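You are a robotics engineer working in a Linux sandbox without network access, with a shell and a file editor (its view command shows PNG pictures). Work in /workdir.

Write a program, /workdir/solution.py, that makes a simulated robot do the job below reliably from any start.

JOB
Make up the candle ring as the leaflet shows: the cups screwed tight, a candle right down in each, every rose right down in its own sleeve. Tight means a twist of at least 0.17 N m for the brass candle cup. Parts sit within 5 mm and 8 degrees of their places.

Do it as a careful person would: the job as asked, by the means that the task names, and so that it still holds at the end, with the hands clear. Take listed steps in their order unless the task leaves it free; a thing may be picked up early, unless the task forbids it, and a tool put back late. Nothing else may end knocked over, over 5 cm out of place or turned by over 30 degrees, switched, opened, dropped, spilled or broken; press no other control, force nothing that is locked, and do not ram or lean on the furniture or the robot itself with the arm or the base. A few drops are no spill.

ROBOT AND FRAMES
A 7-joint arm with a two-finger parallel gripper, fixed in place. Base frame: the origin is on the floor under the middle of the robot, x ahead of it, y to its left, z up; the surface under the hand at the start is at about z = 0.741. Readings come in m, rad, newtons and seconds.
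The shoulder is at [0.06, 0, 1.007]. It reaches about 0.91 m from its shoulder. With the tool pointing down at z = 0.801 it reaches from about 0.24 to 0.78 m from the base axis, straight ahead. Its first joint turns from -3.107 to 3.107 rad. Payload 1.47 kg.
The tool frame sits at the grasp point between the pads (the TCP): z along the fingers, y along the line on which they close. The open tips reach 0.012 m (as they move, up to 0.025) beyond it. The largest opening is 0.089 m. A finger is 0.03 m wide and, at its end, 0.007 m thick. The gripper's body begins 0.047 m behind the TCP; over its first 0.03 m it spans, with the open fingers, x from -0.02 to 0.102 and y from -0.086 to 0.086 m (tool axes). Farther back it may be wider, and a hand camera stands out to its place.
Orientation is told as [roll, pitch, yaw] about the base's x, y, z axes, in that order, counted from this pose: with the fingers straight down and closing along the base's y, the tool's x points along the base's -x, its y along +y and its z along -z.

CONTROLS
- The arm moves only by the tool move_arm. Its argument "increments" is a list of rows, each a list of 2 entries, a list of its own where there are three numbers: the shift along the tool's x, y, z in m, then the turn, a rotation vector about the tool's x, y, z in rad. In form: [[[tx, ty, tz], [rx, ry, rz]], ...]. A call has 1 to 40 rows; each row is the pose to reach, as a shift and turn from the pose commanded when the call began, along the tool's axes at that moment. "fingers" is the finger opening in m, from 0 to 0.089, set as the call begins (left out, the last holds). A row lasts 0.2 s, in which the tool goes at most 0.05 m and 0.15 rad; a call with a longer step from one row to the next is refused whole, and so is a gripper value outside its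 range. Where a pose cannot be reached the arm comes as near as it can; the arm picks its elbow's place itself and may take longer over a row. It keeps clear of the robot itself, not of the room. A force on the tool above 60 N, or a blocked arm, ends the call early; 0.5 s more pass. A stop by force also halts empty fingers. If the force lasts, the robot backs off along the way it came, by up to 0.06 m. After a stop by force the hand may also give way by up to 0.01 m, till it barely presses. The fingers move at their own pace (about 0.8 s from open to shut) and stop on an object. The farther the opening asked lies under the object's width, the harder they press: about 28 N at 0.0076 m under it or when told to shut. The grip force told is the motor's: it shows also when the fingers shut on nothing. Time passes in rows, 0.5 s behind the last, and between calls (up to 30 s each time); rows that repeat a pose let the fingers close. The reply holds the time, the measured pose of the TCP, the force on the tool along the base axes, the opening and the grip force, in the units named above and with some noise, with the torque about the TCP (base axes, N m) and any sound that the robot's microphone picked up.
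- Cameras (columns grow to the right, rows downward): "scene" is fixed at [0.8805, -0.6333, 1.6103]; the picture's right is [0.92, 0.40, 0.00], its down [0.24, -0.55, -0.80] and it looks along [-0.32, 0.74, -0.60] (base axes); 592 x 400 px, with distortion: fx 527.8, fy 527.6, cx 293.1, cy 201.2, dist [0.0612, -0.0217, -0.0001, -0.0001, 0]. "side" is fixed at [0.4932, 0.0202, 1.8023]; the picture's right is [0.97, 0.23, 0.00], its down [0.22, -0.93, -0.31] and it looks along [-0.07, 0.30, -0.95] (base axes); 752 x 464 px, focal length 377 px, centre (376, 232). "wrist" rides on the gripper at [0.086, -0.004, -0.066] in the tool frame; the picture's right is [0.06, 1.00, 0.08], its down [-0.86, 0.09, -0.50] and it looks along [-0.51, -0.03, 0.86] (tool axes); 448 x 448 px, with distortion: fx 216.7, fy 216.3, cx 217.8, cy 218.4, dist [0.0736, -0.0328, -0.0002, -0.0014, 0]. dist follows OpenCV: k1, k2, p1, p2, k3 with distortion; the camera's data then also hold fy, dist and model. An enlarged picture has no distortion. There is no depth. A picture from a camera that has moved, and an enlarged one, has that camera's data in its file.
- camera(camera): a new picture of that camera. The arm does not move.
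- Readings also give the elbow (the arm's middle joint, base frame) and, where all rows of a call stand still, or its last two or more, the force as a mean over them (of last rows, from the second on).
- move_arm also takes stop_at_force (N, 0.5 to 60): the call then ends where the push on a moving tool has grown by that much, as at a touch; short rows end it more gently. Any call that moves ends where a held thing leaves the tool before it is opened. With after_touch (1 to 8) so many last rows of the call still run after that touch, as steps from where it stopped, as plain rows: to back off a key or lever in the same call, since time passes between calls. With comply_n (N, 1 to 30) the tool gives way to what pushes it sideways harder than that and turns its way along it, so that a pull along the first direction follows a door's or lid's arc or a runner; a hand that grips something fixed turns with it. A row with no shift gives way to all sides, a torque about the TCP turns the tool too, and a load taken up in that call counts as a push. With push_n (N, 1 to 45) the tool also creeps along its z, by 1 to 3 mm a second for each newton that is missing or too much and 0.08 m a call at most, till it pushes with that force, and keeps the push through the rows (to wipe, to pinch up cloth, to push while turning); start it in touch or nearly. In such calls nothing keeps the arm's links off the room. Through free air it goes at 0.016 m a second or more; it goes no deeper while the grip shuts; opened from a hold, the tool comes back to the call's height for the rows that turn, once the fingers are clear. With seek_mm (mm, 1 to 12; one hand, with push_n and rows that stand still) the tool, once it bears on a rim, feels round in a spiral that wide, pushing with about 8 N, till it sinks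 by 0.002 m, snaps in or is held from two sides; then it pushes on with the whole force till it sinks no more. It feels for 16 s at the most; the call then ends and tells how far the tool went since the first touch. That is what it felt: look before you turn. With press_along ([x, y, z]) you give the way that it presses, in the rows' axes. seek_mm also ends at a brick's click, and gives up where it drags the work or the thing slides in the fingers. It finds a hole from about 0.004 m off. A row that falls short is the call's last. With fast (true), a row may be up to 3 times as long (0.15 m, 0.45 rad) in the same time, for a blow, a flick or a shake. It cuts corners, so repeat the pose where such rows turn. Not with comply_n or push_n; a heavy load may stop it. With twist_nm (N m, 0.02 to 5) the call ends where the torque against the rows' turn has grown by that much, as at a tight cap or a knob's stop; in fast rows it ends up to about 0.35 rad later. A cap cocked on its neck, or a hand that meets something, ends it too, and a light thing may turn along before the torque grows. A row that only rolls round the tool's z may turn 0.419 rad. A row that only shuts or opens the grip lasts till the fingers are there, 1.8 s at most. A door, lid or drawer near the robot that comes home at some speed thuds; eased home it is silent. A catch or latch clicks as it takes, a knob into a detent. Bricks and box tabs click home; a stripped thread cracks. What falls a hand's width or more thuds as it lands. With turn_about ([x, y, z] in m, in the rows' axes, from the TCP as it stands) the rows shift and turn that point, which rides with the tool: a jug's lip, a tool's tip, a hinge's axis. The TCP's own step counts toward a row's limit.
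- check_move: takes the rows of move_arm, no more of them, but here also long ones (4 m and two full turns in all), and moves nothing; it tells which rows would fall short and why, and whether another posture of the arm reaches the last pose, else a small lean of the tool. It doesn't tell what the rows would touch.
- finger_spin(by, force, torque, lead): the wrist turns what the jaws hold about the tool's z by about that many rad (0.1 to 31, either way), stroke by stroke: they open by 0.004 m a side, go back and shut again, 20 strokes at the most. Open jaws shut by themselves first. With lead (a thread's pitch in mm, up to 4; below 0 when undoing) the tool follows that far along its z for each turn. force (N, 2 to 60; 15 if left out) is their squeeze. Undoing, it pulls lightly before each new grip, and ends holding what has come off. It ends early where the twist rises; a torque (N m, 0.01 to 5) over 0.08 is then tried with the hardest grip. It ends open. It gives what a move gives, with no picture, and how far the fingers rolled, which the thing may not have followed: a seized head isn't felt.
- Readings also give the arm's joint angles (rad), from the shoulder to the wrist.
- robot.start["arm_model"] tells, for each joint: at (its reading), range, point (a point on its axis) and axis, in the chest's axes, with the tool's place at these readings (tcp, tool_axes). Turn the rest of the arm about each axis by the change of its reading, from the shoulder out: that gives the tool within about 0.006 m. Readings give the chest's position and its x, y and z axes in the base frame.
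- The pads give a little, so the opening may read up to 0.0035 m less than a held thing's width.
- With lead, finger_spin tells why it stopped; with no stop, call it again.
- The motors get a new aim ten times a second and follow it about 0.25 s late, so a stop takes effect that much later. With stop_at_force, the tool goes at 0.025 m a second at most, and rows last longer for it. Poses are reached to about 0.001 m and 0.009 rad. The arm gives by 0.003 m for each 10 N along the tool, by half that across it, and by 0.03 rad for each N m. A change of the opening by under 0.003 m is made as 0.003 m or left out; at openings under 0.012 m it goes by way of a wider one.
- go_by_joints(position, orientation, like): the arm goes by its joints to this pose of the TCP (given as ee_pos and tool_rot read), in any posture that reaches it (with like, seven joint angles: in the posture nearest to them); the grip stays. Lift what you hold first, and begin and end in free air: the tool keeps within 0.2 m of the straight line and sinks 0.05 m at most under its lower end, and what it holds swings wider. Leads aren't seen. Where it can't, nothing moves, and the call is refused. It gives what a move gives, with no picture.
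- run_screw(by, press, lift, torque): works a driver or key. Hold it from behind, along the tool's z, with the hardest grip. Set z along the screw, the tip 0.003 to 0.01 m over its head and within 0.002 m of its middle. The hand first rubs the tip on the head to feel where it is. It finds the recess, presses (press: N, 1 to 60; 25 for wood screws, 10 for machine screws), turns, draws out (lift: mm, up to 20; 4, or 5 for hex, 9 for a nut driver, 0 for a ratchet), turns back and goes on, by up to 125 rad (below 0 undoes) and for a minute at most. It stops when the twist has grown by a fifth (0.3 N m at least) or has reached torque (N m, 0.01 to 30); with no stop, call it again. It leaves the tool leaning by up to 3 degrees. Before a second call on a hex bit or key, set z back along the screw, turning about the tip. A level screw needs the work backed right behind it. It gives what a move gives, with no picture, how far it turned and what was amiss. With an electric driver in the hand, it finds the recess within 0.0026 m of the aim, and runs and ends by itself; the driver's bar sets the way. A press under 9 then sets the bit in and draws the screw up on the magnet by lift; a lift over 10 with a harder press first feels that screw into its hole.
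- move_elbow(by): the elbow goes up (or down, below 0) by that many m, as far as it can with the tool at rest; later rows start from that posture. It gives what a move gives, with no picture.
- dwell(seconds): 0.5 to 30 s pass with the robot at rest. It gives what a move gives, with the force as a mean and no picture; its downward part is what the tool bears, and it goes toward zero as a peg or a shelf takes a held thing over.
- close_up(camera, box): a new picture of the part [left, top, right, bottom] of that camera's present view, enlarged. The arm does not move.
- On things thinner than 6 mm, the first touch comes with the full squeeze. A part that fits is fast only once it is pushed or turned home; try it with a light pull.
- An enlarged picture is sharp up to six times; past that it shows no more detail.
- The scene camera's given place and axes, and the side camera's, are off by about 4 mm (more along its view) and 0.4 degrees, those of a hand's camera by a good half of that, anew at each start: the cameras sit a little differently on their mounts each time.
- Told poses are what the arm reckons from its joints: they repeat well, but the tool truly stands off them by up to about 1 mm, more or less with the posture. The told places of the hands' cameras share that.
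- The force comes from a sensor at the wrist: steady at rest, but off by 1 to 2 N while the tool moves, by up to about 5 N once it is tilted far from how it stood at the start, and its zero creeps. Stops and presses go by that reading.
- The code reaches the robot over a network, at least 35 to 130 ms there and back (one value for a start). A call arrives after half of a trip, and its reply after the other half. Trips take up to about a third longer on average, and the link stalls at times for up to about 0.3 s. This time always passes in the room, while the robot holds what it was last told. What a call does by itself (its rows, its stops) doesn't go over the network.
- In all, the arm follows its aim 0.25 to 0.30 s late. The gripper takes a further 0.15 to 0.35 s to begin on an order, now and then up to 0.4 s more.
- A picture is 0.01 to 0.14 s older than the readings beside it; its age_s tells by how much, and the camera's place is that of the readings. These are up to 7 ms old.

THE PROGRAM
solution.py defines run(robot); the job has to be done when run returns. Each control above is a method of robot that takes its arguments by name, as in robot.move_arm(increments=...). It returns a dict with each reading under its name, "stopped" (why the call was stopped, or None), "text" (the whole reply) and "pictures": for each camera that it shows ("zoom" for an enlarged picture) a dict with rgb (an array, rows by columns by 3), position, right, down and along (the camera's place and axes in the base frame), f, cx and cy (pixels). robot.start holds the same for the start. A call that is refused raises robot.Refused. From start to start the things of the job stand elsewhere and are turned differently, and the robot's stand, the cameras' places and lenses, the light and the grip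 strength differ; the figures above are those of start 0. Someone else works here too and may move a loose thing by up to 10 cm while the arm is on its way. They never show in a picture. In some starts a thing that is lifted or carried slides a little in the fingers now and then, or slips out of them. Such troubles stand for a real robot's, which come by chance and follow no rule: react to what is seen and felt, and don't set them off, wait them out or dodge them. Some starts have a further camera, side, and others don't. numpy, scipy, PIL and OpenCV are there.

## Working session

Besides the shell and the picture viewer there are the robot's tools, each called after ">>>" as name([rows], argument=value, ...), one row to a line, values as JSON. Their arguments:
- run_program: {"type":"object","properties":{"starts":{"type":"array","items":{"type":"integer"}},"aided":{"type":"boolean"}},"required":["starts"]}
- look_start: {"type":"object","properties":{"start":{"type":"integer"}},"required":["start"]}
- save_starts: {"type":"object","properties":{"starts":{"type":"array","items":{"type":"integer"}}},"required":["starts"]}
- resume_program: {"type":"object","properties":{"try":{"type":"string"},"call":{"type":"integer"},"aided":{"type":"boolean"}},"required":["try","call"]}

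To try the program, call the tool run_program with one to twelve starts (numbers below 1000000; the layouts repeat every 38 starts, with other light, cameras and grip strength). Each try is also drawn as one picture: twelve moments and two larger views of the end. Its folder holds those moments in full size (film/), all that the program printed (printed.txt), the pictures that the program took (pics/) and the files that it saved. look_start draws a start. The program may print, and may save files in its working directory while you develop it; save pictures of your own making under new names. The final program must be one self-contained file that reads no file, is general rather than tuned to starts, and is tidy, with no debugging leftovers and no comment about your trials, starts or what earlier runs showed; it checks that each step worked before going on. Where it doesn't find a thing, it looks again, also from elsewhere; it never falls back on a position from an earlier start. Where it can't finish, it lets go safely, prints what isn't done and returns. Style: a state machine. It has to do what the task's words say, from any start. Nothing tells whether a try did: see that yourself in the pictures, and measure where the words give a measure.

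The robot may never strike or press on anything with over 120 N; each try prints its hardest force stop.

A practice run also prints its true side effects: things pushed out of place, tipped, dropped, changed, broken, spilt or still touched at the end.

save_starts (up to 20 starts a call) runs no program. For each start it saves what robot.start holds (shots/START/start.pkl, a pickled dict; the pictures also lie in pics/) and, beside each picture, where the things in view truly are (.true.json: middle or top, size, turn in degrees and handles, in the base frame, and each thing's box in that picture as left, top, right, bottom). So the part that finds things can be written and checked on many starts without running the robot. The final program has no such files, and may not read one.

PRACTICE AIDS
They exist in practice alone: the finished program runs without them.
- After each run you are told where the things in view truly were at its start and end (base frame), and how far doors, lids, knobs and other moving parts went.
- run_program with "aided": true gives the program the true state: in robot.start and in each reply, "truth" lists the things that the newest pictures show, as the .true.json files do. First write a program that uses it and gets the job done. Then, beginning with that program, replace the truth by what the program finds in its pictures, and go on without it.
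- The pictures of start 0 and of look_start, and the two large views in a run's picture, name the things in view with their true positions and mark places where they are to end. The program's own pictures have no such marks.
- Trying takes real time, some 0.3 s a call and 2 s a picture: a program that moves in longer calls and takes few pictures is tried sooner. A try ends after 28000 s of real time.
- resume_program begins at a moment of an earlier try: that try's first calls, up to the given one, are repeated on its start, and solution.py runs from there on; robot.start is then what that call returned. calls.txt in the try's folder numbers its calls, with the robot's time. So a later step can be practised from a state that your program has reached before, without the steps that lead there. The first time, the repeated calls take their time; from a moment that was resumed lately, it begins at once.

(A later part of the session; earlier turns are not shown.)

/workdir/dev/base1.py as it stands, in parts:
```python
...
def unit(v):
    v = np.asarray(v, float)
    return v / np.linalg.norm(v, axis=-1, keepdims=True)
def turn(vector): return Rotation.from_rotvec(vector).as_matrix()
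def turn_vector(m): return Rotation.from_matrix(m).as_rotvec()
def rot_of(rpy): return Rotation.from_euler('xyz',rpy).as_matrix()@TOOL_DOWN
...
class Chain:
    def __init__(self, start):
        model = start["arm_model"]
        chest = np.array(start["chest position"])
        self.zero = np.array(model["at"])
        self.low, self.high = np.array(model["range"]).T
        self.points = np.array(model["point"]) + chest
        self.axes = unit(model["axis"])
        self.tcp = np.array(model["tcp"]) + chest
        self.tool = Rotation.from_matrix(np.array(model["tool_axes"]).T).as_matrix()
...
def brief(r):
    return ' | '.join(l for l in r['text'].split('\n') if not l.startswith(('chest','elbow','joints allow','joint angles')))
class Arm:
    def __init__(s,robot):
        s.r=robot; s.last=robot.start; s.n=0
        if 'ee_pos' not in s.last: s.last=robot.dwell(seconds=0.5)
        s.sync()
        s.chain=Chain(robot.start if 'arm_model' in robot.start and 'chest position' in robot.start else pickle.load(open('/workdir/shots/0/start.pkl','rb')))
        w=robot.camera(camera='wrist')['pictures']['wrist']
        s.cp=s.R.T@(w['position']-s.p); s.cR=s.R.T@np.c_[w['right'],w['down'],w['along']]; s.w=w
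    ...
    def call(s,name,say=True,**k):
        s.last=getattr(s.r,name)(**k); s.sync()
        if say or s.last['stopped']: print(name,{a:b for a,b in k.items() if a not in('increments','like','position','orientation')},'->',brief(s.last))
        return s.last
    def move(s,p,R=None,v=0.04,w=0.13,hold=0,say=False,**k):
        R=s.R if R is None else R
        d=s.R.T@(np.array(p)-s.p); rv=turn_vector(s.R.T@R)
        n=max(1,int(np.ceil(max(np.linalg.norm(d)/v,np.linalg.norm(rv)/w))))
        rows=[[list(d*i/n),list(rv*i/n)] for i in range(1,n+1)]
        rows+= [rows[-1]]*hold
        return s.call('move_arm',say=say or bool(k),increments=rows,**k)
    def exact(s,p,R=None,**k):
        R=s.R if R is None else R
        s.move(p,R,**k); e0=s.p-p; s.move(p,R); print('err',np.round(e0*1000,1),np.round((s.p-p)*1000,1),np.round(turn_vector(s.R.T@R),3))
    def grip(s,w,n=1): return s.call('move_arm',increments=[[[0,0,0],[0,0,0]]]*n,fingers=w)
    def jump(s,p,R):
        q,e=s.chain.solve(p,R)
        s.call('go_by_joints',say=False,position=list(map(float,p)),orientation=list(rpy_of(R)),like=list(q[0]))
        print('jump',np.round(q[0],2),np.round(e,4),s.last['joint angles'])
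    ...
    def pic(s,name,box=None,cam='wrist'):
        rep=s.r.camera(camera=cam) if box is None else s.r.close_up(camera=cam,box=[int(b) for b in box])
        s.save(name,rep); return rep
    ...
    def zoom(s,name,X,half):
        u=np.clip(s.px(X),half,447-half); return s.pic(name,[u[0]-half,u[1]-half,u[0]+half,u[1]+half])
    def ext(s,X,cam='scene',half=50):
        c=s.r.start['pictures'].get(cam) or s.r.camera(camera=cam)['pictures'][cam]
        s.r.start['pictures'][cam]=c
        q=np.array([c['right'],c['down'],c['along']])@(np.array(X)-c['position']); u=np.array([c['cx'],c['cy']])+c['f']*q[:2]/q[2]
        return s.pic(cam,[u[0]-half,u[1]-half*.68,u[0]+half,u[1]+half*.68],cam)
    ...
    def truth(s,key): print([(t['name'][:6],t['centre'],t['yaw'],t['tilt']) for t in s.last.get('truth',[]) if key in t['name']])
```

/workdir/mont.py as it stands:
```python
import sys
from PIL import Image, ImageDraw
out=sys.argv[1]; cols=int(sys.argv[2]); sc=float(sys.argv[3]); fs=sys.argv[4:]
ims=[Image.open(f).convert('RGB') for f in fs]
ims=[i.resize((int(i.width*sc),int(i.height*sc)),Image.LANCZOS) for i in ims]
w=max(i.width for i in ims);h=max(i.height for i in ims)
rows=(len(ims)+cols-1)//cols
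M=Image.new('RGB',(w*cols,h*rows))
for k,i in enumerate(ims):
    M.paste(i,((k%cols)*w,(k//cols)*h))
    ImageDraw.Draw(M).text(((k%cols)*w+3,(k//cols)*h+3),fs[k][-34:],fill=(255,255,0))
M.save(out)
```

>>> run_program(starts=[0], aided=true)

```text
start 0: the program ran to its end; ended at 40 s after 28 calls; force stops 0; side effects: none; picture: runs/005_start0/film.png
truly, at the start (base frame, m): vine candle ring middle [0.426, 0.332, 0.777], turned 133.0 degrees; cream taper candle middle [0.538, 0.207, 0.809], turned -86.0 degrees; cream taper candle middle [0.591, 0.163, 0.809], turned 178.0 degrees; cream taper candle middle [0.645, 0.12, 0.809], turned -66.0 degrees; pink rose pick middle [0.229, 0.635, 0.76], turned 128.0 degrees; yellow rose pick middle [0.034, 0.51, 0.76], turned -163.0 degrees; purple rose pick middle [0.344, 0.568, 0.76], turned -11.0 degrees; purple rose pick middle [0.104, 0.363, 0.76], turned 54.0 degrees; yellow rose pick middle [0.268, 0.498, 0.76], turned 63.0 degrees; pink rose pick middle [0.148, 0.658, 0.76], turned 175.0 degrees; brass candle cup middle [0.504, 0.141, 0.76], turned -122.0 degrees; brass candle cup middle [0.546, 0.089, 0.76], turned -57.0 degrees; brass candle cup middle [0.606, -0.024, 0.76], turned -62.0 degrees; candle block middle [0.591, 0.163, 0.756], turned -39.0 degrees
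truly, at the end (base frame, m): vine candle ring middle [0.426, 0.332, 0.777], turned 133.0 degrees; cream taper candle middle [0.538, 0.207, 0.809], turned -86.0 degrees; cream taper candle middle [0.591, 0.163, 0.809], turned 178.0 degrees; cream taper candle middle [0.645, 0.12, 0.809], turned -66.0 degrees; pink rose pick middle [0.229, 0.635, 0.76], turned 128.0 degrees; yellow rose pick middle [0.034, 0.51, 0.76], turned -163.0 degrees; purple rose pick middle [0.344, 0.568, 0.76], turned -11.0 degrees; purple rose pick middle [0.104, 0.363, 0.76], turned 54.0 degrees; yellow rose pick middle [0.268, 0.498, 0.76], turned 63.0 degrees; pink rose pick middle [0.148, 0.658, 0.76], turned 175.0 degrees; brass candle cup middle [0.504, 0.141, 0.76], turned -122.0 degrees; brass candle cup middle [0.546, 0.089, 0.76], turned -57.0 degrees; brass candle cup middle [0.606, -0.024, 0.76], turned -62.0 degrees; candle block middle [0.591, 0.163, 0.756], turned -39.0 degrees
jump [ 0.76  0.04  0.    1.89 -0.07  1.35  2.69] [0.] [0.939, 0.035, -0.18, 1.888, -0.065, 1.353, 2.688]
jump [ 0.72  0.02  0.    1.94 -0.16  1.15  1.39] [0.] [0.874, 0.017, -0.159, 1.944, -0.157, 1.15, 1.389]
jump [ 0.71  0.08 -0.    1.9   0.    1.02 -0.02] [0.] [0.806, 0.079, -0.105, 1.899, 0.012, 1.018, -0.028]
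jump [ 0.74  0.12 -0.    1.82  0.16  1.17 -1.41] [0.] [0.738, 0.117, 0.005, 1.822, 0.154, 1.176, -1.401]
jump [ 0.77  0.08 -0.    1.83  0.08  1.36 -2.64] [0.] [0.682, 0.08, 0.087, 1.833, 0.07, 1.356, -2.637]
jump [-0.1   0.06  0.    1.88 -0.    1.21  2.04] [0.] [0.049, 0.054, -0.157, 1.881, 0.016, 1.204, 2.028]
jump [-0.1   0.06  0.    1.88 -0.    1.21  0.04] [0.] [-0.04, 0.056, -0.063, 1.88, 0.005, 1.206, 0.033]
err [-0.7 -0.1 -0.1] [ 0.4 -0.6 -0.2] [-0.002 -0.003  0.007]
jump [-0.13 -0.28  0.    2.23 -0.    1.19  1.61] [0.] [-0.127, -0.278, 0.002, 2.232, -0.002, 1.185, 1.611]
err [-1.3 -0.4 -1.4] [0.5 0.9 0.9] [-0.002  0.    -0.005]
```

```bash
cd /workdir; python3 mont.py v/m.png 4 0.8 $(ls runs/005_start0/pics/*.png | tail -n +5)
```

```text
(no output)
```

View /workdir/v/m.png

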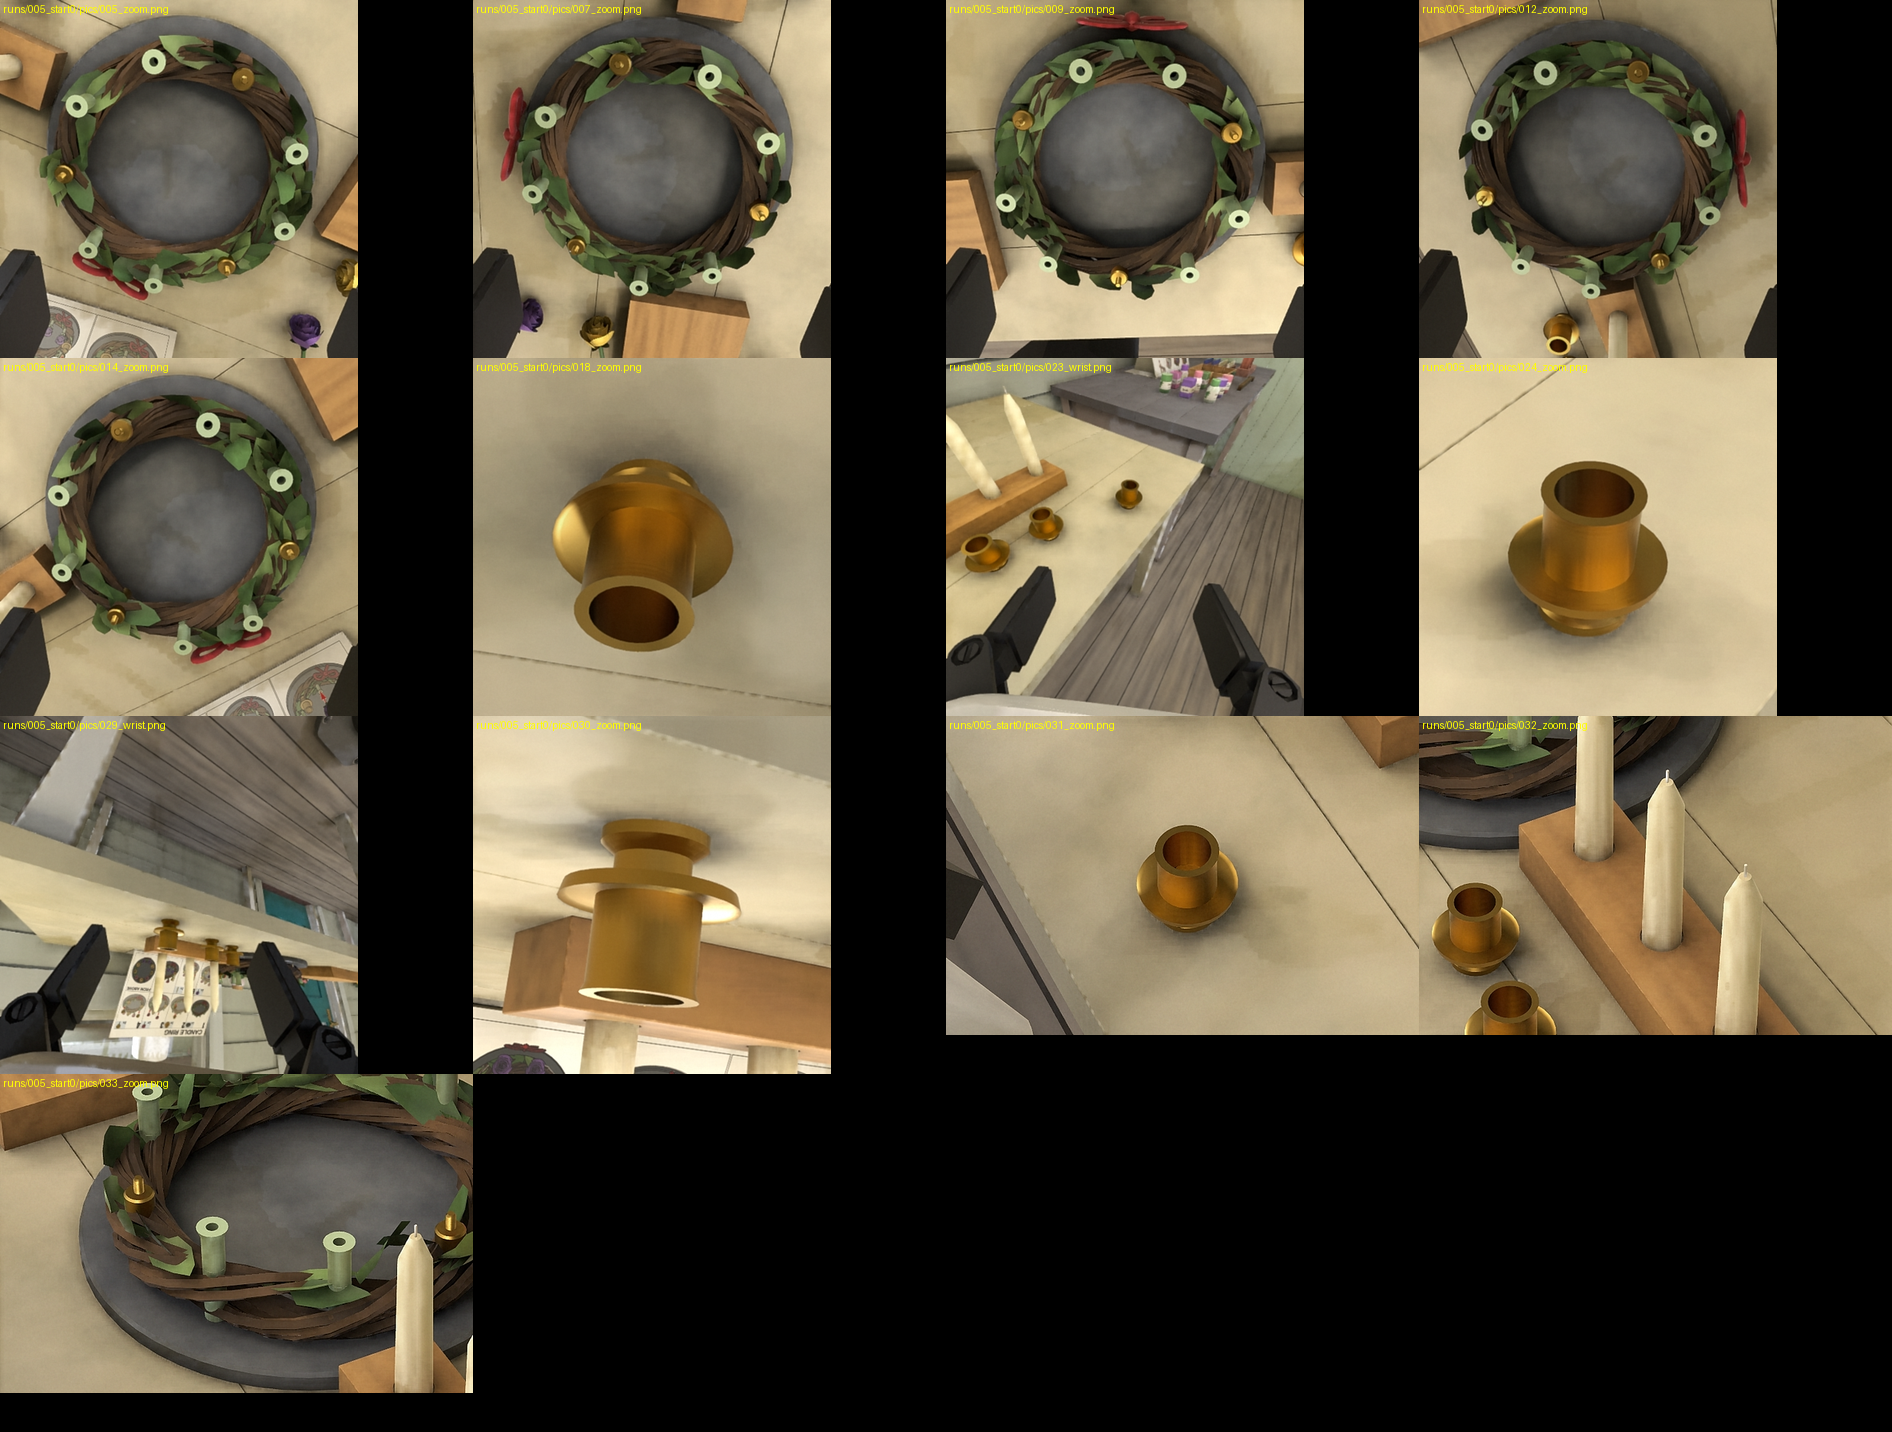

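```bash
cd /workdir; cat > dev/t1.py <<'E'
import sys; sys.path.insert(0,'dev')
from base1 import *
import glob
def ray(c,u):
    return unit(np.c_[c['right'],c['down'],c['along']]@[(u[0]-c['cx'])/c['f'],(u[1]-c['cy'])/c['f'],1])
def holes(c):
    g=c['rgb'].astype(float); G=g[...,1]
    m=(G>140)&(G>g[...,0]+3)
    lab,n=ndimage.label(ndimage.binary_fill_holes(m)&~m)
    out=[]
    for i in range(1,n+1):
        k=lab==i
        if 15<k.sum()<200:
            y,x=ndimage.center_of_mass(k); out.append((x,y))
    return out
views=[pickle.load(open(f,'rb')) for f in sorted(glob.glob('runs/005_start0/*ring.pkl'))]
obs=[];C=np.array([0.426,0.332])
for vi,v in enumerate(views):
    c=v['pictures']['zoom']
    p,R=v['ee']; print(R.T@(c['position']-p), turn_vector(R.T@np.c_[c['right'],c['down'],c['along']]))
    for u in holes(c):
        r=ray(c,u); X=c['position']+r*(0.813-c['position'][2])/r[2]
        a=(np.degrees(np.arctan2(X[1]-C[1],X[0]-C[0]))-43)%360
        obs.append((vi,int(round((a-20)/40)),u,X))
ids=sorted({o[1] for o in obs}); print(ids,len(obs))
X0=np.array([np.mean([o[3] for o in obs if o[1]==i],0) for i in ids])
def proj(c,X,cal):
    B=np.c_[c['right'],c['down'],c['along']]
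    q=(B@turn(cal[3:6])).T@(X-c['position']-B@cal[:3])
    return np.array([c['cx'],c['cy']])+c['f']*q[:2]/q[2]
def res(x):
    r=[proj(views[o[0]]['pictures']['zoom'],x[6:].reshape(-1,3)[ids.index(o[1])],x)-o[2] for o in obs]
    return np.r_[np.ravel(r)/0.5,x[:3]/0.003,x[3:6]/0.005]
x0=np.r_[np.zeros(6),X0.ravel()]
s=least_squares(res,x0); print(np.std(res(x0)[:-6])*.5,np.std(s.fun[:-6])*.5,s.x[:6]*1000, np.sqrt(np.diag(np.linalg.inv(s.jac.T@s.jac)))[:9]*1000)
X=s.x[6:].reshape(-1,3); print(X.round(4)); cal=s.x[:6]
f=least_squares(lambda c:np.hypot(X[:,0]-c[0],X[:,1]-c[1])-c[2],[*C,.1]); print(f.x,f.fun)
ang=lambda X:np.degrees(np.arctan2(X[...,1]-f.x[1],X[...,0]-f.x[0]))
print(ang(X))
pickle.dump((cal,X,f.x),open('v/cal0.pkl','wb'))
E
python3 dev/t1.py
```

```text
[ 0.08474699 -0.00486136 -0.06765956] [-0.36440876 -0.45146535  1.44606175]
[ 0.08503506 -0.0048933  -0.06756097] [-0.36578984 -0.45225205  1.44848682]
[ 0.08500801 -0.00471236 -0.06762996] [-0.36896502 -0.45349826  1.44727783]
[ 0.08468546 -0.00443997 -0.06786714] [-0.36577451 -0.45473227  1.44718586]
[ 0.08518875 -0.00465878 -0.06745445] [-0.36332452 -0.45426271  1.44685429]
[0, 2, 3, 5, 6, 8] 30
4.805971422112491 0.18600046333475356 [ 1.53409376 -0.6058034  -0.30995763  2.8067493   2.15093652 -0.14399871] [0.95894874 2.89507396 2.99035205 2.09897594 2.62121283 4.65391603
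 1.21177712 2.21986468 7.54865873]
[[0.4685 0.4155 0.8175]
 [0.3482 0.3869 0.8178]
 [0.3294 0.3239 0.818 ]
 [0.4143 0.2341 0.8184]
 [0.4783 0.2492 0.8183]
 [0.5137 0.3677 0.8178]]
[0.42539607 0.32956748 0.09616919] [ 1.32220914e-05 -3.31549576e-05  3.38415833e-05 -1.51782399e-05
  4.57340363e-06 -3.30277748e-06]
[  63.34229362  143.39434379 -176.61882562  -96.62649769  -56.63196898
   23.35922873]
```

```bash
cd /workdir; sed -i "s#^obs=\[\];#views+=[pickle.load(open('runs/003_start0/%s_ring.pkl'%k,'rb')) for k in ('04','06')]\nobs=[];#; s#^    p,R=v\['ee'\].*##" dev/t1.py; python3 dev/t1.py
cat > dev/e1.py <<'E'
def run(robot):
    A=Arm(robot)
    cal,S,(cx,cy,rad)=pickle.load(open('/workdir/v/cal0.pkl','rb'))
    A.cp=A.cp+A.cR@cal[:3]; A.cR=A.cR@turn(cal[3:])
    slot=lambda a,z:np.array([cx+rad*np.cos(np.radians(43.37+a)),cy+rad*np.sin(np.radians(43.37+a)),z])
    A.move(A.p+[0,0,0.1])
    X=np.array([0.606,-0.024,0.778])
    R=rot_of([0,0,4.5])
    A.jump(X+[0,0,0.2],R)
    A.grip(0.045)
    A.exact(X+[0,0,0.04],R); A.pic('pre')
    A.move(X+[0,0,0.006],R,stop_at_force=4); A.pic('pre')
    A.grip(0.0); A.pic('held'); A.truth('cup'); A.ext(X)
    A.move(X+[0,0,0.2],R); A.truth('cup')
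    R=rot_of([0,0,4.5+0.9])
    T=slot(180,0.86)
    A.move(T+[0,0,.12],R); A.exact(T,R); A.pic('over'); A.truth('cup')
    A.move(T-[0,0,.05],R,v=0.002,stop_at_force=4); A.pic('touch'); A.truth('cup'); A.ext(T-[0,0,.05])
    print(A.last['text'])
    A.call('move_arm',increments=[[[0,0,0],[0,0,0]]]*5,push_n=8); A.truth('cup'); A.ext(T-[0,0,.05])
    A.call('move_arm',increments=[[[0,0,0],[0,0,0.2*i]] for i in range(1,11)],push_n=8,twist_nm=0.25); A.truth('cup');A.truth('ring'); A.ext(T-[0,0,.05])
    A.call('finger_spin',by=25,torque=0.25,lead=1.0); A.truth('cup'); A.truth('ring');A.ext(T-[0,0,.05]); A.pic('done')
E
cat dev/base1.py dev/e1.py > solution.py
```

```text
[0, 2, 3, 5, 6, 8] 42
4.717278702078245 0.22605983034832533 [ 1.17994595 -2.49585567 -4.36433722  3.41149825  4.76687502 -0.28938103] [0.5838355  0.66209126 1.29006588 1.73922844 1.90579612 3.41144038
 0.37854674 0.43506472 0.60645631]
[[0.4698 0.4181 0.8126]
 [0.3458 0.3885 0.8128]
 [0.3265 0.3236 0.813 ]
 [0.4141 0.2311 0.8134]
 [0.48   0.2468 0.8134]
 [0.5163 0.3689 0.813 ]]
[0.4253913  0.32950949 0.09909585] [ 1.61130037e-05 -2.16385114e-05  2.08214182e-05 -1.37508358e-05
  1.08113861e-05 -1.23553921e-05]
[  63.37324233  143.42677934 -176.57846366  -96.55811989  -56.58058126
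   23.39455573]
```

>>> run_program(starts=[0], aided=true)

```text
start 0: the program ran to its end; ended at 90 s after 27 calls; force stops 0; side effects: the hand isn't clear of ring cup; picture: runs/006_start0/film.png
truly, at the start (base frame, m): vine candle ring middle [0.426, 0.332, 0.777], turned 133.0 degrees; cream taper candle middle [0.538, 0.207, 0.809], turned -86.0 degrees; cream taper candle middle [0.591, 0.163, 0.809], turned 178.0 degrees; cream taper candle middle [0.645, 0.12, 0.809], turned -66.0 degrees; pink rose pick middle [0.229, 0.635, 0.76], turned 128.0 degrees; yellow rose pick middle [0.034, 0.51, 0.76], turned -163.0 degrees; purple rose pick middle [0.344, 0.568, 0.76], turned -11.0 degrees; purple rose pick middle [0.104, 0.363, 0.76], turned 54.0 degrees; yellow rose pick middle [0.268, 0.498, 0.76], turned 63.0 degrees; pink rose pick middle [0.148, 0.658, 0.76], turned 175.0 degrees; brass candle cup middle [0.504, 0.141, 0.76], turned -122.0 degrees; brass candle cup middle [0.546, 0.089, 0.76], turned -57.0 degrees; brass candle cup middle [0.606, -0.024, 0.76], turned -62.0 degrees; candle block middle [0.591, 0.163, 0.756], turned -39.0 degrees
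truly, at the end (base frame, m): 
_at_force': 4} -> time_s: 9.7 | ee_pos: [0.6056, -0.0239, 0.7842] | tool_rot: [0.001, -0.002, -1.777] | ft_force: [0.0, 0.0, 0.0] | torque: [0.01, 0.01, 0.0] | grip_width: 0.0452 | grip_force: 0.1
move_arm {'fingers': 0.0} -> time_s: 11.4 | ee_pos: [0.6056, -0.0237, 0.7841] | tool_rot: [0.001, -0.002, -1.775] | ft_force: [0.2, 0.0, 0.0] | mean force: [0.07, 0.04, 0.03] | torque: [0.0, -0.02, 0.0] | grip_width: 0.0257 | grip_force: 27.8
[('brass ', [0.504, 0.141, 0.76], -122.0, 0), ('brass ', [0.546, 0.089, 0.76], -57.0, 0), ('brass ', [0.606, -0.024, 0.76], -61.0, 0)]
[('brass ', [0.504, 0.141, 0.76], -122.0, 0), ('brass ', [0.546, 0.089, 0.76], -57.0, 0), ('brass ', [0.605, -0.025, 0.954], -62.0, 0)]
err [-0.4 -1.   0. ] [ 0.4  0.1 -0.2] [-0.005 -0.005  0.   ]
[]
move_arm {'stop_at_force': 4} -> time_s: 21.9 | ee_pos: [0.3533, 0.2628, 0.8488] | tool_rot: [0.002, 0.004, -0.885] | ft_force: [-0.2, 0.0, 0.3] | torque: [0.0, -0.02, 0.0] | grip_width: 0.0257 | grip_force: 28.0 | stopped in row 8: the force on the tool changed by as much as was asked; the commanded pose now lies on the row's line, as far along as the tool got
[]
time_s: 21.9
ee_pos: [0.3533, 0.2628, 0.8488]
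tool_rot: [0.002, 0.004, -0.885]
ft_force: [-0.2, 0.0, 0.3]
torque: [0.0, -0.02, 0.0]
grip_width: 0.0257
grip_force: 28.0
joint angles: [0.316, -0.07, 0.414, 2.487, 0.047, 0.716, -1.564]
elbow: [0.0799, 0.0288, 1.3029]
joints allow a turn about the tool's z of: [4.538, -1.396]
chest position: [0.0, -0.0001, 1.0069]
chest axes: [[1.0, 0.0, 0.0], [0.0, 1.0, 0.0], [0.0, 0.0, 1.0]]
stopped in row 8: the force on the tool changed by as much as was asked; the commanded pose now lies on the row's line, as far along as the tool got
move_arm {'push_n': 8} -> time_s: 23.7 | ee_pos: [0.3534, 0.2627, 0.8488] | tool_rot: [0.005, 0.003, -0.883] | ft_force: [-2.2, 0.0, 7.7] | mean force: [-2.1, -0.12, 7.15] | torque: [0.02, 0.04, 0.0] | grip_width: 0.0257 | grip_force: 28.8
[]
move_arm {'push_n': 8, 'twist_nm': 0.25} -> time_s: 26.4 | ee_pos: [0.3539, 0.263, 0.8422] | tool_rot: [0.0, 0.0, -2.885] | ft_force: [-1.1, 1.1, 5.5] | torque: [0.04, -0.08, 0.02] | grip_width: 0.0257 | grip_force: 27.5
[]
[]
finger_spin {'by': 25, 'torque': 0.25, 'lead': 1.0} -> time_s: 89.7 | ee_pos: [0.3537, 0.2622, 0.8399] | tool_rot: [0.007, 0.002, 1.131] | ft_force: [-0.2, 0.1, -0.2] | mean force: [-0.24, 0.05, -0.2] | torque: [0.0, -0.03, 0.0] | grip_width: 0.0388 | grip_force: 0.1 | fingers rolled: 17.977 | strokes: 7
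[]
[]
```

```bash
cd /workdir; python3 mont.py v/m.png 4 0.8 $(ls runs/006_start0/pics/*.png | tail -n +5); python3 -c "
import pickle,glob
for f in sorted(glob.glob('runs/006_start0/*.pkl')):
    d=pickle.load(open(f,'rb')); print(f,[ (t['name'][:5],t['centre'],t['yaw'],t['tilt']) for t in d['truth'] if t['centre'][0]<0.45 and 'rose' not in t['name']])
print(d['last']['text'][-400:])
"
```

```text
runs/006_start0/00_pre.pkl [('vine ', [0.426, 0.332, 0.777], 133.0, 0)]
runs/006_start0/01_pre.pkl [('vine ', [0.426, 0.332, 0.777], 133.0, 0)]
runs/006_start0/02_held.pkl [('vine ', [0.426, 0.332, 0.777], 133.0, 0)]
runs/006_start0/03_scene.pkl [('vine ', [0.426, 0.332, 0.777], 133.0, 0)]
runs/006_start0/04_over.pkl []
runs/006_start0/05_touch.pkl []
runs/006_start0/06_scene.pkl []
runs/006_start0/07_scene.pkl []
runs/006_start0/08_scene.pkl []
runs/006_start0/09_scene.pkl []
runs/006_start0/10_done.pkl []
 0.2622, 0.8399]
tool_rot: [0.007, 0.002, 1.131]
ft_force: [-0.2, 0.1, -0.2]
mean force: [-0.24, 0.05, -0.2]
torque: [0.0, -0.03, 0.0]
grip_width: 0.0388
grip_force: 0.1
joint angles: [0.272, -0.042, 0.456, 2.491, 0.037, 0.695, 2.71]
elbow: [0.087, 0.0318, 1.302]
chest position: [0.0, -0.0001, 1.0069]
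chest axes: [[1.0, 0.0, 0.0], [0.0, 1.0, 0.0], [0.0, 0.0, 1.0]]
fingers rolled: 17.977
strokes: 7
```

View /workdir/v/m.png

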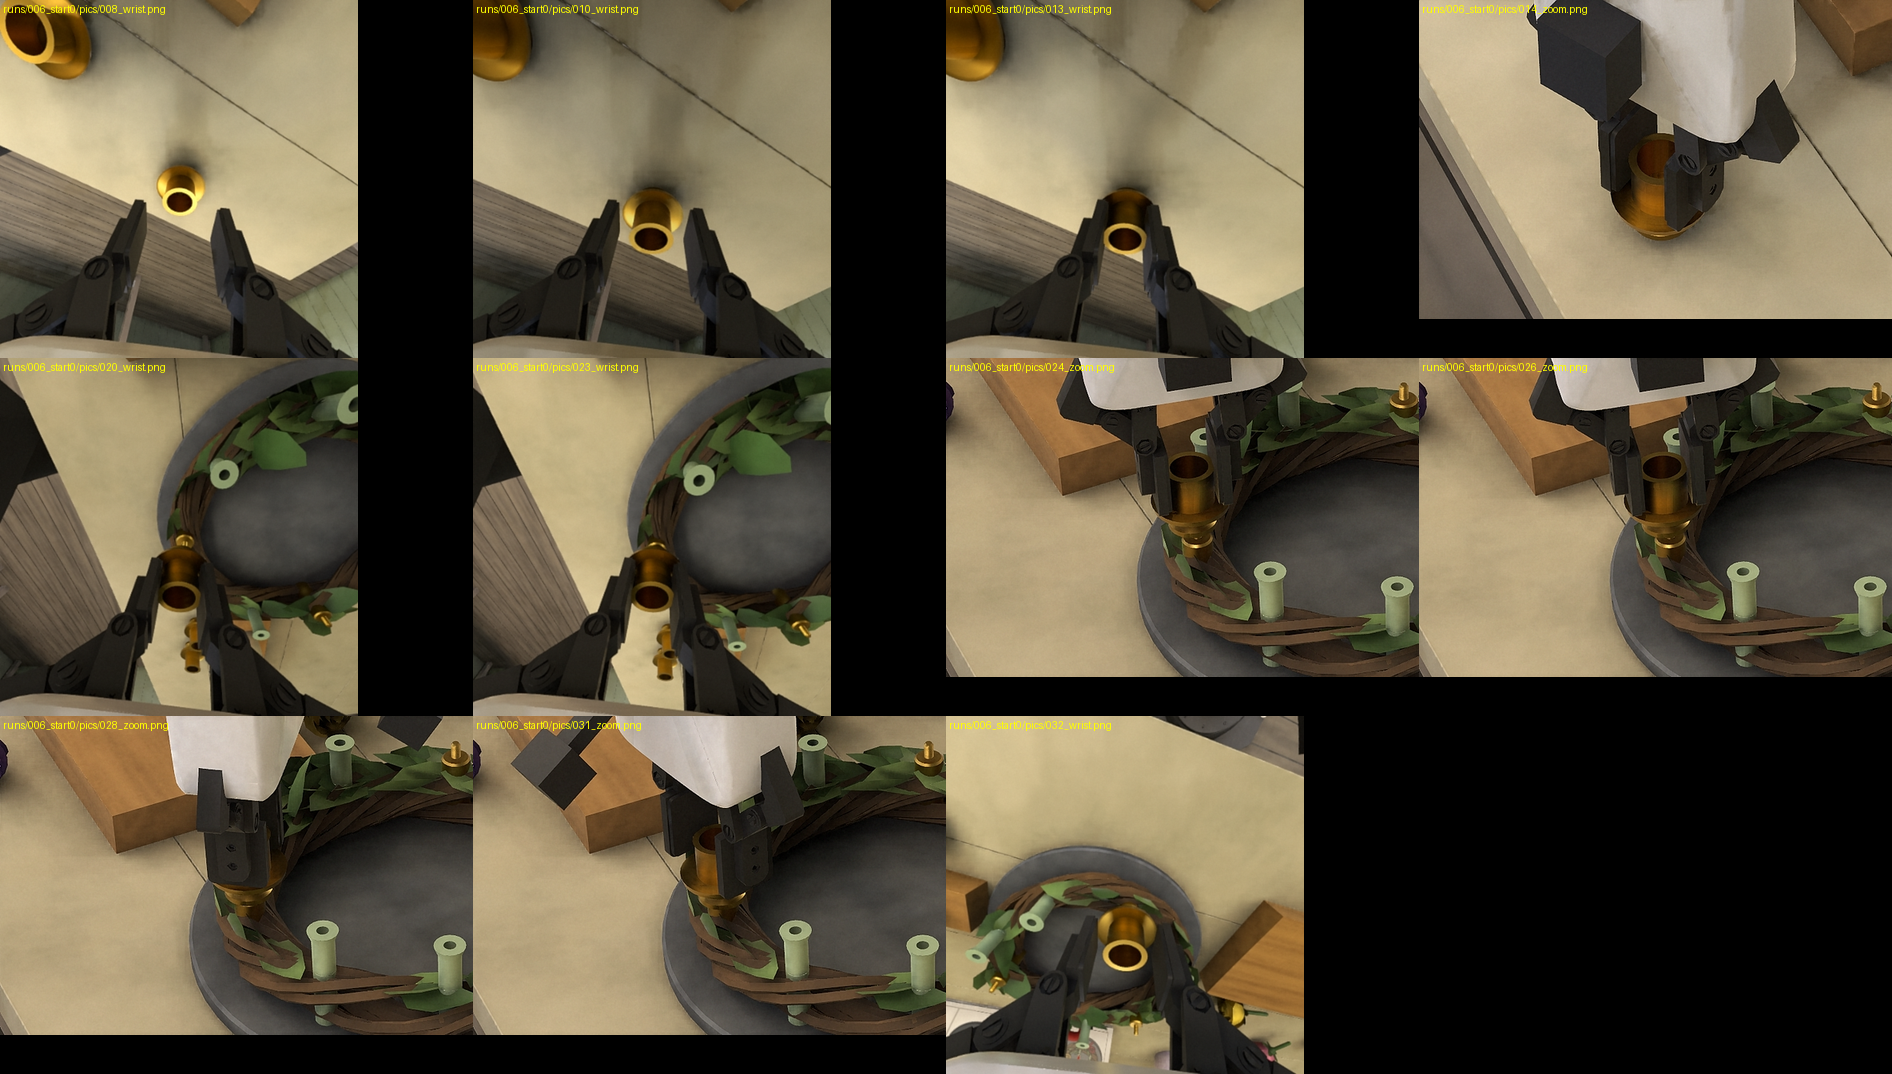

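```bash
cd /workdir; python3 - <<'E'
import re
s=open('dev/base1.py').read()
s=s.replace('''    return ' | '.join(l for l in r['text'].split('\\n') if not l.startswith(('chest','elbow','joints allow','joint angles')))''','''    return ' '.join(l.split(': ',1)[1] if l.startswith(('time_s','ee_pos','tool_rot','ft_force','torque','grip_')) else l[:150] for l in r['text'].split('\\n') if not l.startswith(('chest','elbow','joints allow','joint angles','mean force'))).replace(', ',',')''')
s+='''
import builtins
_log=open('log.txt','a') if __name__!='base1' else None
def print(*a): 
    builtins.print(*a,file=_log,flush=True)
'''
open('dev/base1.py','w').write(s)
E
cat > dev/e1.py <<'E'
def run(robot):
    A=Arm(robot)
    cal,S,(cx,cy,rad)=pickle.load(open('/workdir/v/cal0.pkl','rb'))
    A.cp=A.cp+A.cR@cal[:3]; A.cR=A.cR@turn(cal[3:])
    slot=lambda a,z:np.array([cx+rad*np.cos(np.radians(43.37+a)),cy+rad*np.sin(np.radians(43.37+a)),z])
    cup=A.p.copy()
    A.call('move_arm',increments=[[[0,0,0],[0,0,-0.4*i]] for i in range(1,8)])
    A.grip(0); A.pic('a')
    for i in range(12):
        A.call('move_arm',increments=[[[0,0,0],[0,0,0.03]]])
    A.pic('a')
    A.grip(0.04)
    A.move(A.p+[0,0,.15])
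    X=np.array([0.645,0.12,0.868]); R=rot_of([0,0,np.radians(-39+90+180)])
    A.move(X+[0,0,.1],R); A.exact(X+[0,0,.04],R); A.pic('c'); A.truth('ring'); A.truth('cup')
    A.move(X-[0,0,.025],R,stop_at_force=4); A.grip(0); A.pic('c')
    A.move(X+[0,0,.02],R,stop_at_force=10)
    A.move(X+[0,0,.15],R); A.pic('c'); A.truth('candle')
    T=np.r_[cup[:2],0.94]
    A.move(T+[0,0,0.08],R); A.exact(T,R); A.pic('c'); A.zoom('c',T-[0,0,0.1],40)
    A.move(T-[0,0,.04],R,v=0.002,stop_at_force=3); A.ext(T-[0,0,0.1])
    A.call('move_arm',increments=[[[0,0,0],[0,0,0]]]*5,push_n=12,seek_mm=4); print(A.last['text'][-500:]); A.ext(T-[0,0,0.1])
    for f in (16,20,25):
        A.call('move_arm',increments=[[[0,0,0],[0,0,0]]]*8,push_n=f)
    A.ext(T-[0,0,0.1]); A.pic('c')
    A.grip(0.05); A.move(A.p+[0,0,0.15]); A.move([0.6,0,1.05]); A.pic('s',cam='scene');A.move(A.p); A.truth('candle')
E
cat dev/base1.py dev/e1.py > solution.py
```

```text
(no output)
```

>>> resume_program(try="runs/006_start0", call=27, aided=true)

```text
start 0: the program ran to its end; ended at 160 s after 49 calls; force stops 0; side effects: none; picture: runs/007_start0/film.png
truly, at the start (base frame, m): vine candle ring middle [0.426, 0.332, 0.777], turned 133.0 degrees; cream taper candle middle [0.538, 0.207, 0.809], turned -86.0 degrees; cream taper candle middle [0.591, 0.163, 0.809], turned 178.0 degrees; cream taper candle middle [0.645, 0.12, 0.809], turned -66.0 degrees; pink rose pick middle [0.229, 0.635, 0.76], turned 128.0 degrees; yellow rose pick middle [0.034, 0.51, 0.76], turned -163.0 degrees; purple rose pick middle [0.344, 0.568, 0.76], turned -11.0 degrees; purple rose pick middle [0.104, 0.363, 0.76], turned 54.0 degrees; yellow rose pick middle [0.268, 0.498, 0.76], turned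 63.0 degrees; pink rose pick middle [0.148, 0.658, 0.76], turned 175.0 degrees; brass candle cup middle [0.504, 0.141, 0.76], turned -122.0 degrees; brass candle cup middle [0.546, 0.089, 0.76], turned -57.0 degrees; brass candle cup middle [0.606, -0.024, 0.76], turned -62.0 degrees; candle block middle [0.591, 0.163, 0.756], turned -39.0 degrees
truly, at the end (base frame, m): vine candle ring middle [0.427, 0.33, 0.777], turned 134.0 degrees; cream taper candle middle [0.538, 0.207, 0.809], turned -86.0 degrees; cream taper candle middle [0.591, 0.163, 0.809], turned 178.0 degrees; cream taper candle middle [0.355, 0.263, 0.87], turned -58.0 degrees; pink rose pick middle [0.229, 0.635, 0.76], turned 128.0 degrees; yellow rose pick middle [0.034, 0.51, 0.76], turned -163.0 degrees; purple rose pick middle [0.344, 0.568, 0.76], turned -11.0 degrees; purple rose pick middle [0.104, 0.363, 0.76], turned 54.0 degrees; yellow rose pick middle [0.268, 0.498, 0.76], turned 63.0 degrees; pink rose pick middle [0.148, 0.658, 0.76], turned 175.0 degrees; brass candle cup middle [0.504, 0.141, 0.76], turned -122.0 degrees; brass candle cup middle [0.546, 0.089, 0.76], turned -57.0 degrees; brass candle cup middle [0.355, 0.263, 0.815], turned -118.0 degrees; candle block middle [0.591, 0.163, 0.756], turned -39.0 degrees
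```

```bash
cd /workdir; d=$(ls -d runs/* | tail -1); cat $d/log.txt; python3 mont.py v/m.png 4 0.7 $(ls $d/pics/*.png | tail -n 12)
```

```text
move_arm {} -> 92.0 [0.3538,0.2624,0.8404] [-0.005,-0.007,-2.353] [-0.4,0.0,0.0] [0.0,-0.08,-0.01] 0.0388 0.0
move_arm {'fingers': 0} -> 93.4 [0.3537,0.2627,0.8405] [-0.003,-0.007,-2.353] [-0.5,0.4,0.0] [-0.01,-0.01,0.0] 0.026 28.1
move_arm {} -> 94.3 [0.3537,0.2627,0.8405] [-0.005,-0.007,-2.381] [-1.2,2.6,-0.3] [-0.02,-0.02,0.02] 0.026 27.5
move_arm {} -> 95.1 [0.3536,0.2627,0.8405] [-0.005,-0.007,-2.41] [-1.2,2.6,-0.2] [-0.02,-0.03,0.02] 0.026 28.2
move_arm {} -> 95.9 [0.3536,0.2627,0.8405] [-0.005,-0.007,-2.445] [-1.3,2.6,-0.1] [0.0,-0.02,0.02] 0.026 28.0
move_arm {} -> 96.7 [0.3536,0.2627,0.8405] [-0.005,-0.007,-2.47] [-1.4,2.6,-0.3] [-0.01,-0.03,0.01] 0.026 27.7
move_arm {} -> 97.5 [0.3536,0.2627,0.8405] [-0.005,-0.007,-2.505] [-1.2,2.7,-0.2] [-0.02,0.0,0.02] 0.026 27.8
move_arm {} -> 98.3 [0.3536,0.2627,0.8404] [-0.006,-0.007,-2.529] [-1.4,2.6,-0.2] [0.0,-0.02,0.02] 0.026 27.9
move_arm {} -> 99.1 [0.3536,0.2627,0.8404] [-0.005,-0.007,-2.559] [-1.4,2.8,-0.2] [-0.02,-0.03,0.02] 0.026 27.6
move_arm {} -> 99.9 [0.3536,0.2627,0.8404] [-0.006,-0.007,-2.592] [-1.4,2.9,-0.1] [-0.03,0.0,0.02] 0.026 27.8
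move_arm {} -> 100.7 [0.3536,0.2627,0.8404] [-0.005,-0.007,-2.616] [-1.4,2.8,-0.2] [-0.03,-0.01,0.01] 0.026 28.3
move_arm {} -> 101.5 [0.3536,0.2627,0.8404] [-0.006,-0.007,-2.651] [-1.4,2.9,-0.3] [-0.03,0.0,0.02] 0.026 27.8
move_arm {} -> 102.3 [0.3536,0.2627,0.8404] [-0.005,-0.007,-2.679] [-1.3,2.9,-0.2] [-0.02,0.03,0.03] 0.026 28.1
move_arm {} -> 103.2 [0.3536,0.2627,0.8404] [-0.005,-0.007,-2.709] [-1.5,2.9,-0.1] [-0.01,0.01,0.03] 0.026 27.8
move_arm {'fingers': 0.04} -> 104.4 [0.3541,0.2617,0.8404] [-0.005,-0.007,-2.709] [-0.1,0.1,-0.3] [0.0,-0.01,0.0] 0.0399 0.1
err [-0.3  0.2  0.4] [-0.2  0.3  0.8] [ 0.    -0.005 -0.002]
[('vine c', [0.426, 0.331, 0.777], 133.0, 0), ('candle', [0.692, 0.514, 0.877], -33.0, 0)]
[('brass ', [0.504, 0.141, 0.76], -122.0, 0), ('brass ', [0.546, 0.089, 0.76], -57.0, 0), ('brass ', [0.354, 0.263, 0.815], -92.0, 0)]
move_arm {'stop_at_force': 4} -> 113.7 [0.6449,0.1188,0.8423] [-0.004,-0.002,-2.253] [0.1,0.2,0.0] [-0.03,0.01,0.01] 0.0399 0.1
move_arm {'fingers': 0} -> 115.3 [0.6446,0.12,0.8425] [0.003,-0.005,-2.253] [-0.1,0.1,0.0] [-0.03,0.01,0.0] 0.018 27.7
move_arm {'stop_at_force': 10} -> 117.9 [0.6448,0.1189,0.888] [-0.003,-0.002,-2.253] [-0.1,0.4,-0.5] [-0.05,-0.02,-0.01] 0.018 28.1
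[('vine c', [0.426, 0.331, 0.777], 133.0, 0), ('cream ', [0.538, 0.207, 0.809], -86.0, 0), ('cream ', [0.591, 0.163, 0.809], 178.0, 0), ('cream ', [0.645, 0.121, 0.985], -66.0, 0), ('brass ', [0.504, 0.141, 0.76], -122.0, 0), ('brass ', [0.546, 0.089, 0.76], -57.0, 0), ('brass ', [0.354, 0.263, 0.815], -92.0, 0), ('candle', [0.591, 0.163, 0.756], -39.0, 0), ('candle', [0.692, 0.514, 0.877], -33.0, 0)]
err [0.8 0.4 0. ] [-0.4  0.1  0. ] [ 0.     0.    -0.006]
move_arm {'stop_at_force': 3} -> 128.8 [0.3541,0.2625,0.9038] [0.0,0.0,-2.248] [-0.1,0.2,0.2] [-0.01,-0.04,0.0] 0.018 27.8 stopped in row 21: the force on the tool changed by as much as was asked; the commanded pose now lies on the row's line,as far along as the tool got
move_arm {'push_n': 12, 'seek_mm': 4} -> 146.2 [0.3537,0.2634,0.902] [0.016,0.012,-2.252] [4.9,-3.1,8.4] [-0.24,-0.34,0.01] 0.0177 27.8 the tool went since the first touch: [-0.0007,0.0002,-0.0015]
0.2634, 0.902]
tool_rot: [0.016, 0.012, -2.252]
ft_force: [4.9, -3.1, 8.4]
mean force: [0.21, -0.41, 7.42]
torque: [-0.24, -0.34, 0.01]
grip_width: 0.0177
grip_force: 27.8
joint angles: [0.335, -0.19, 0.394, 2.431, 0.077, 0.873, -0.215]
elbow: [0.046, 0.0169, 1.3041]
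joints allow a turn about the tool's z of: [3.491, -2.793]
the tool went since the first touch: [-0.0007, 0.0002, -0.0015]
chest position: [0.0, -0.0002, 1.0069]
chest axes: [[1.0, 0.0, 0.0], [0.0, 1.0, 0.0002], [0.0, -0.0002, 1.0]]
move_arm {'push_n': 16} -> 148.4 [0.3539,0.264,0.9022] [0.014,0.014,-2.251] [3.5,-4.4,15.7] [-0.23,-0.23,0.02] 0.0177 27.5
move_arm {'push_n': 20} -> 150.7 [0.3541,0.2644,0.9022] [0.014,0.012,-2.255] [1.4,-4.6,19.7] [-0.22,-0.06,0.01] 0.0177 28.1
move_arm {'push_n': 25} -> 152.9 [0.3545,0.2645,0.9022] [0.016,0.018,-2.255] [0.8,-5.4,24.9] [-0.22,-0.1,-0.01] 0.0177 28.1
move_arm {'fingers': 0.05} -> 155.0 [0.3544,0.2645,0.9022] [0.016,0.016,-2.255] [-0.2,0.1,-0.1] [0.0,-0.02,0.0] 0.0503 0.1
[('vine c', [0.427, 0.33, 0.777], 134.0, 0), ('cream ', [0.538, 0.207, 0.809], -86.0, 0), ('cream ', [0.591, 0.163, 0.809], 178.0, 0), ('cream ', [0.355, 0.263, 0.87], -58.0, 0), ('brass ', [0.504, 0.141, 0.76], -122.0, 0), ('brass ', [0.546, 0.089, 0.76], -57.0, 0), ('brass ', [0.355, 0.263, 0.815], -118.0, 0), ('candle', [0.591, 0.163, 0.756], -39.0, 0)]
```

View /workdir/v/m.png

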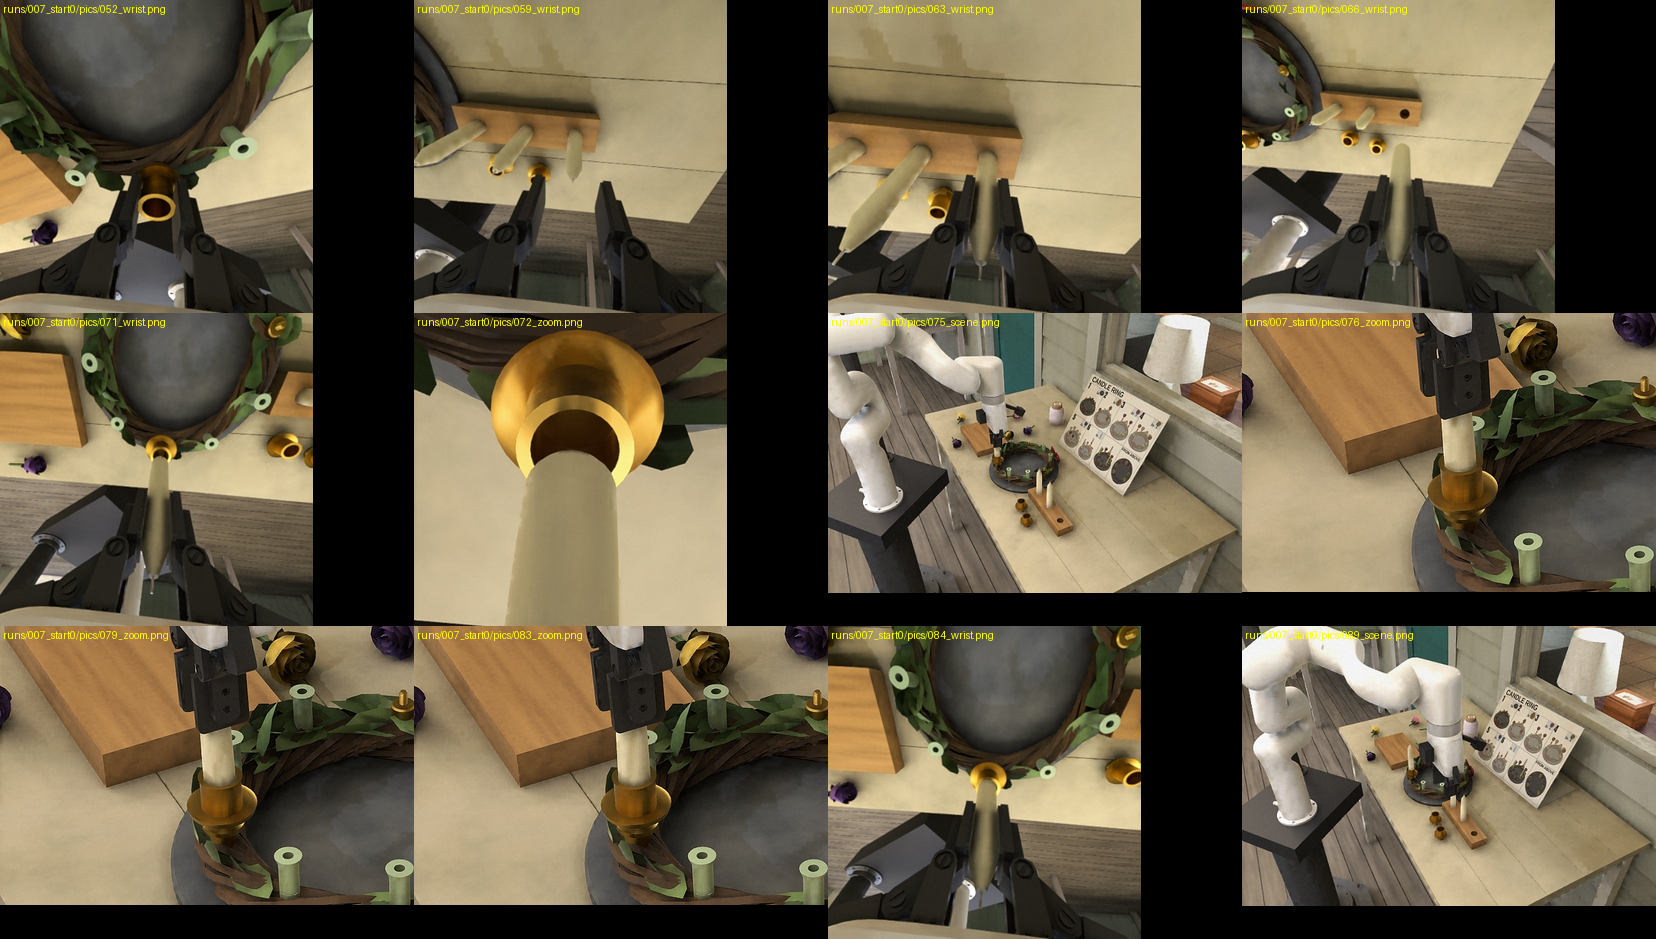

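```bash
cd /workdir; cat > dev/e1.py <<'E'
def run(robot):
    A=Arm(robot)
    cup=A.p.copy()
    for k in range(6):
        n=int((A.last['joint angles'][6]+2.6)/0.4)
        A.call('move_arm',False,increments=[[[0,0,0],[0,0,-0.4*i]] for i in range(1,n+1)])
        A.grip(0)
        r=A.call('move_arm',increments=[[[0,0,0],[0,0,0.15*i]] for i in range(1,35)],push_n=4,twist_nm=0.1)
        if r['stopped']: break
        A.grip(0.04)
    print(r['stopped'])
    for i in range(14):
        r=A.call('move_arm',increments=[[[0,0,0],[0,0,0.03]]])
        if abs(r['torque'][2])>0.6: break
    A.grip(0.05); A.move(A.p+[0,0,0.15]); A.move([0.6,0,1.05]); A.pic('s',cam='scene');A.move(A.p); A.truth('cup'); A.truth('ring')
E
cat dev/base1.py dev/e1.py > solution.py
```

```text
(no output)
```

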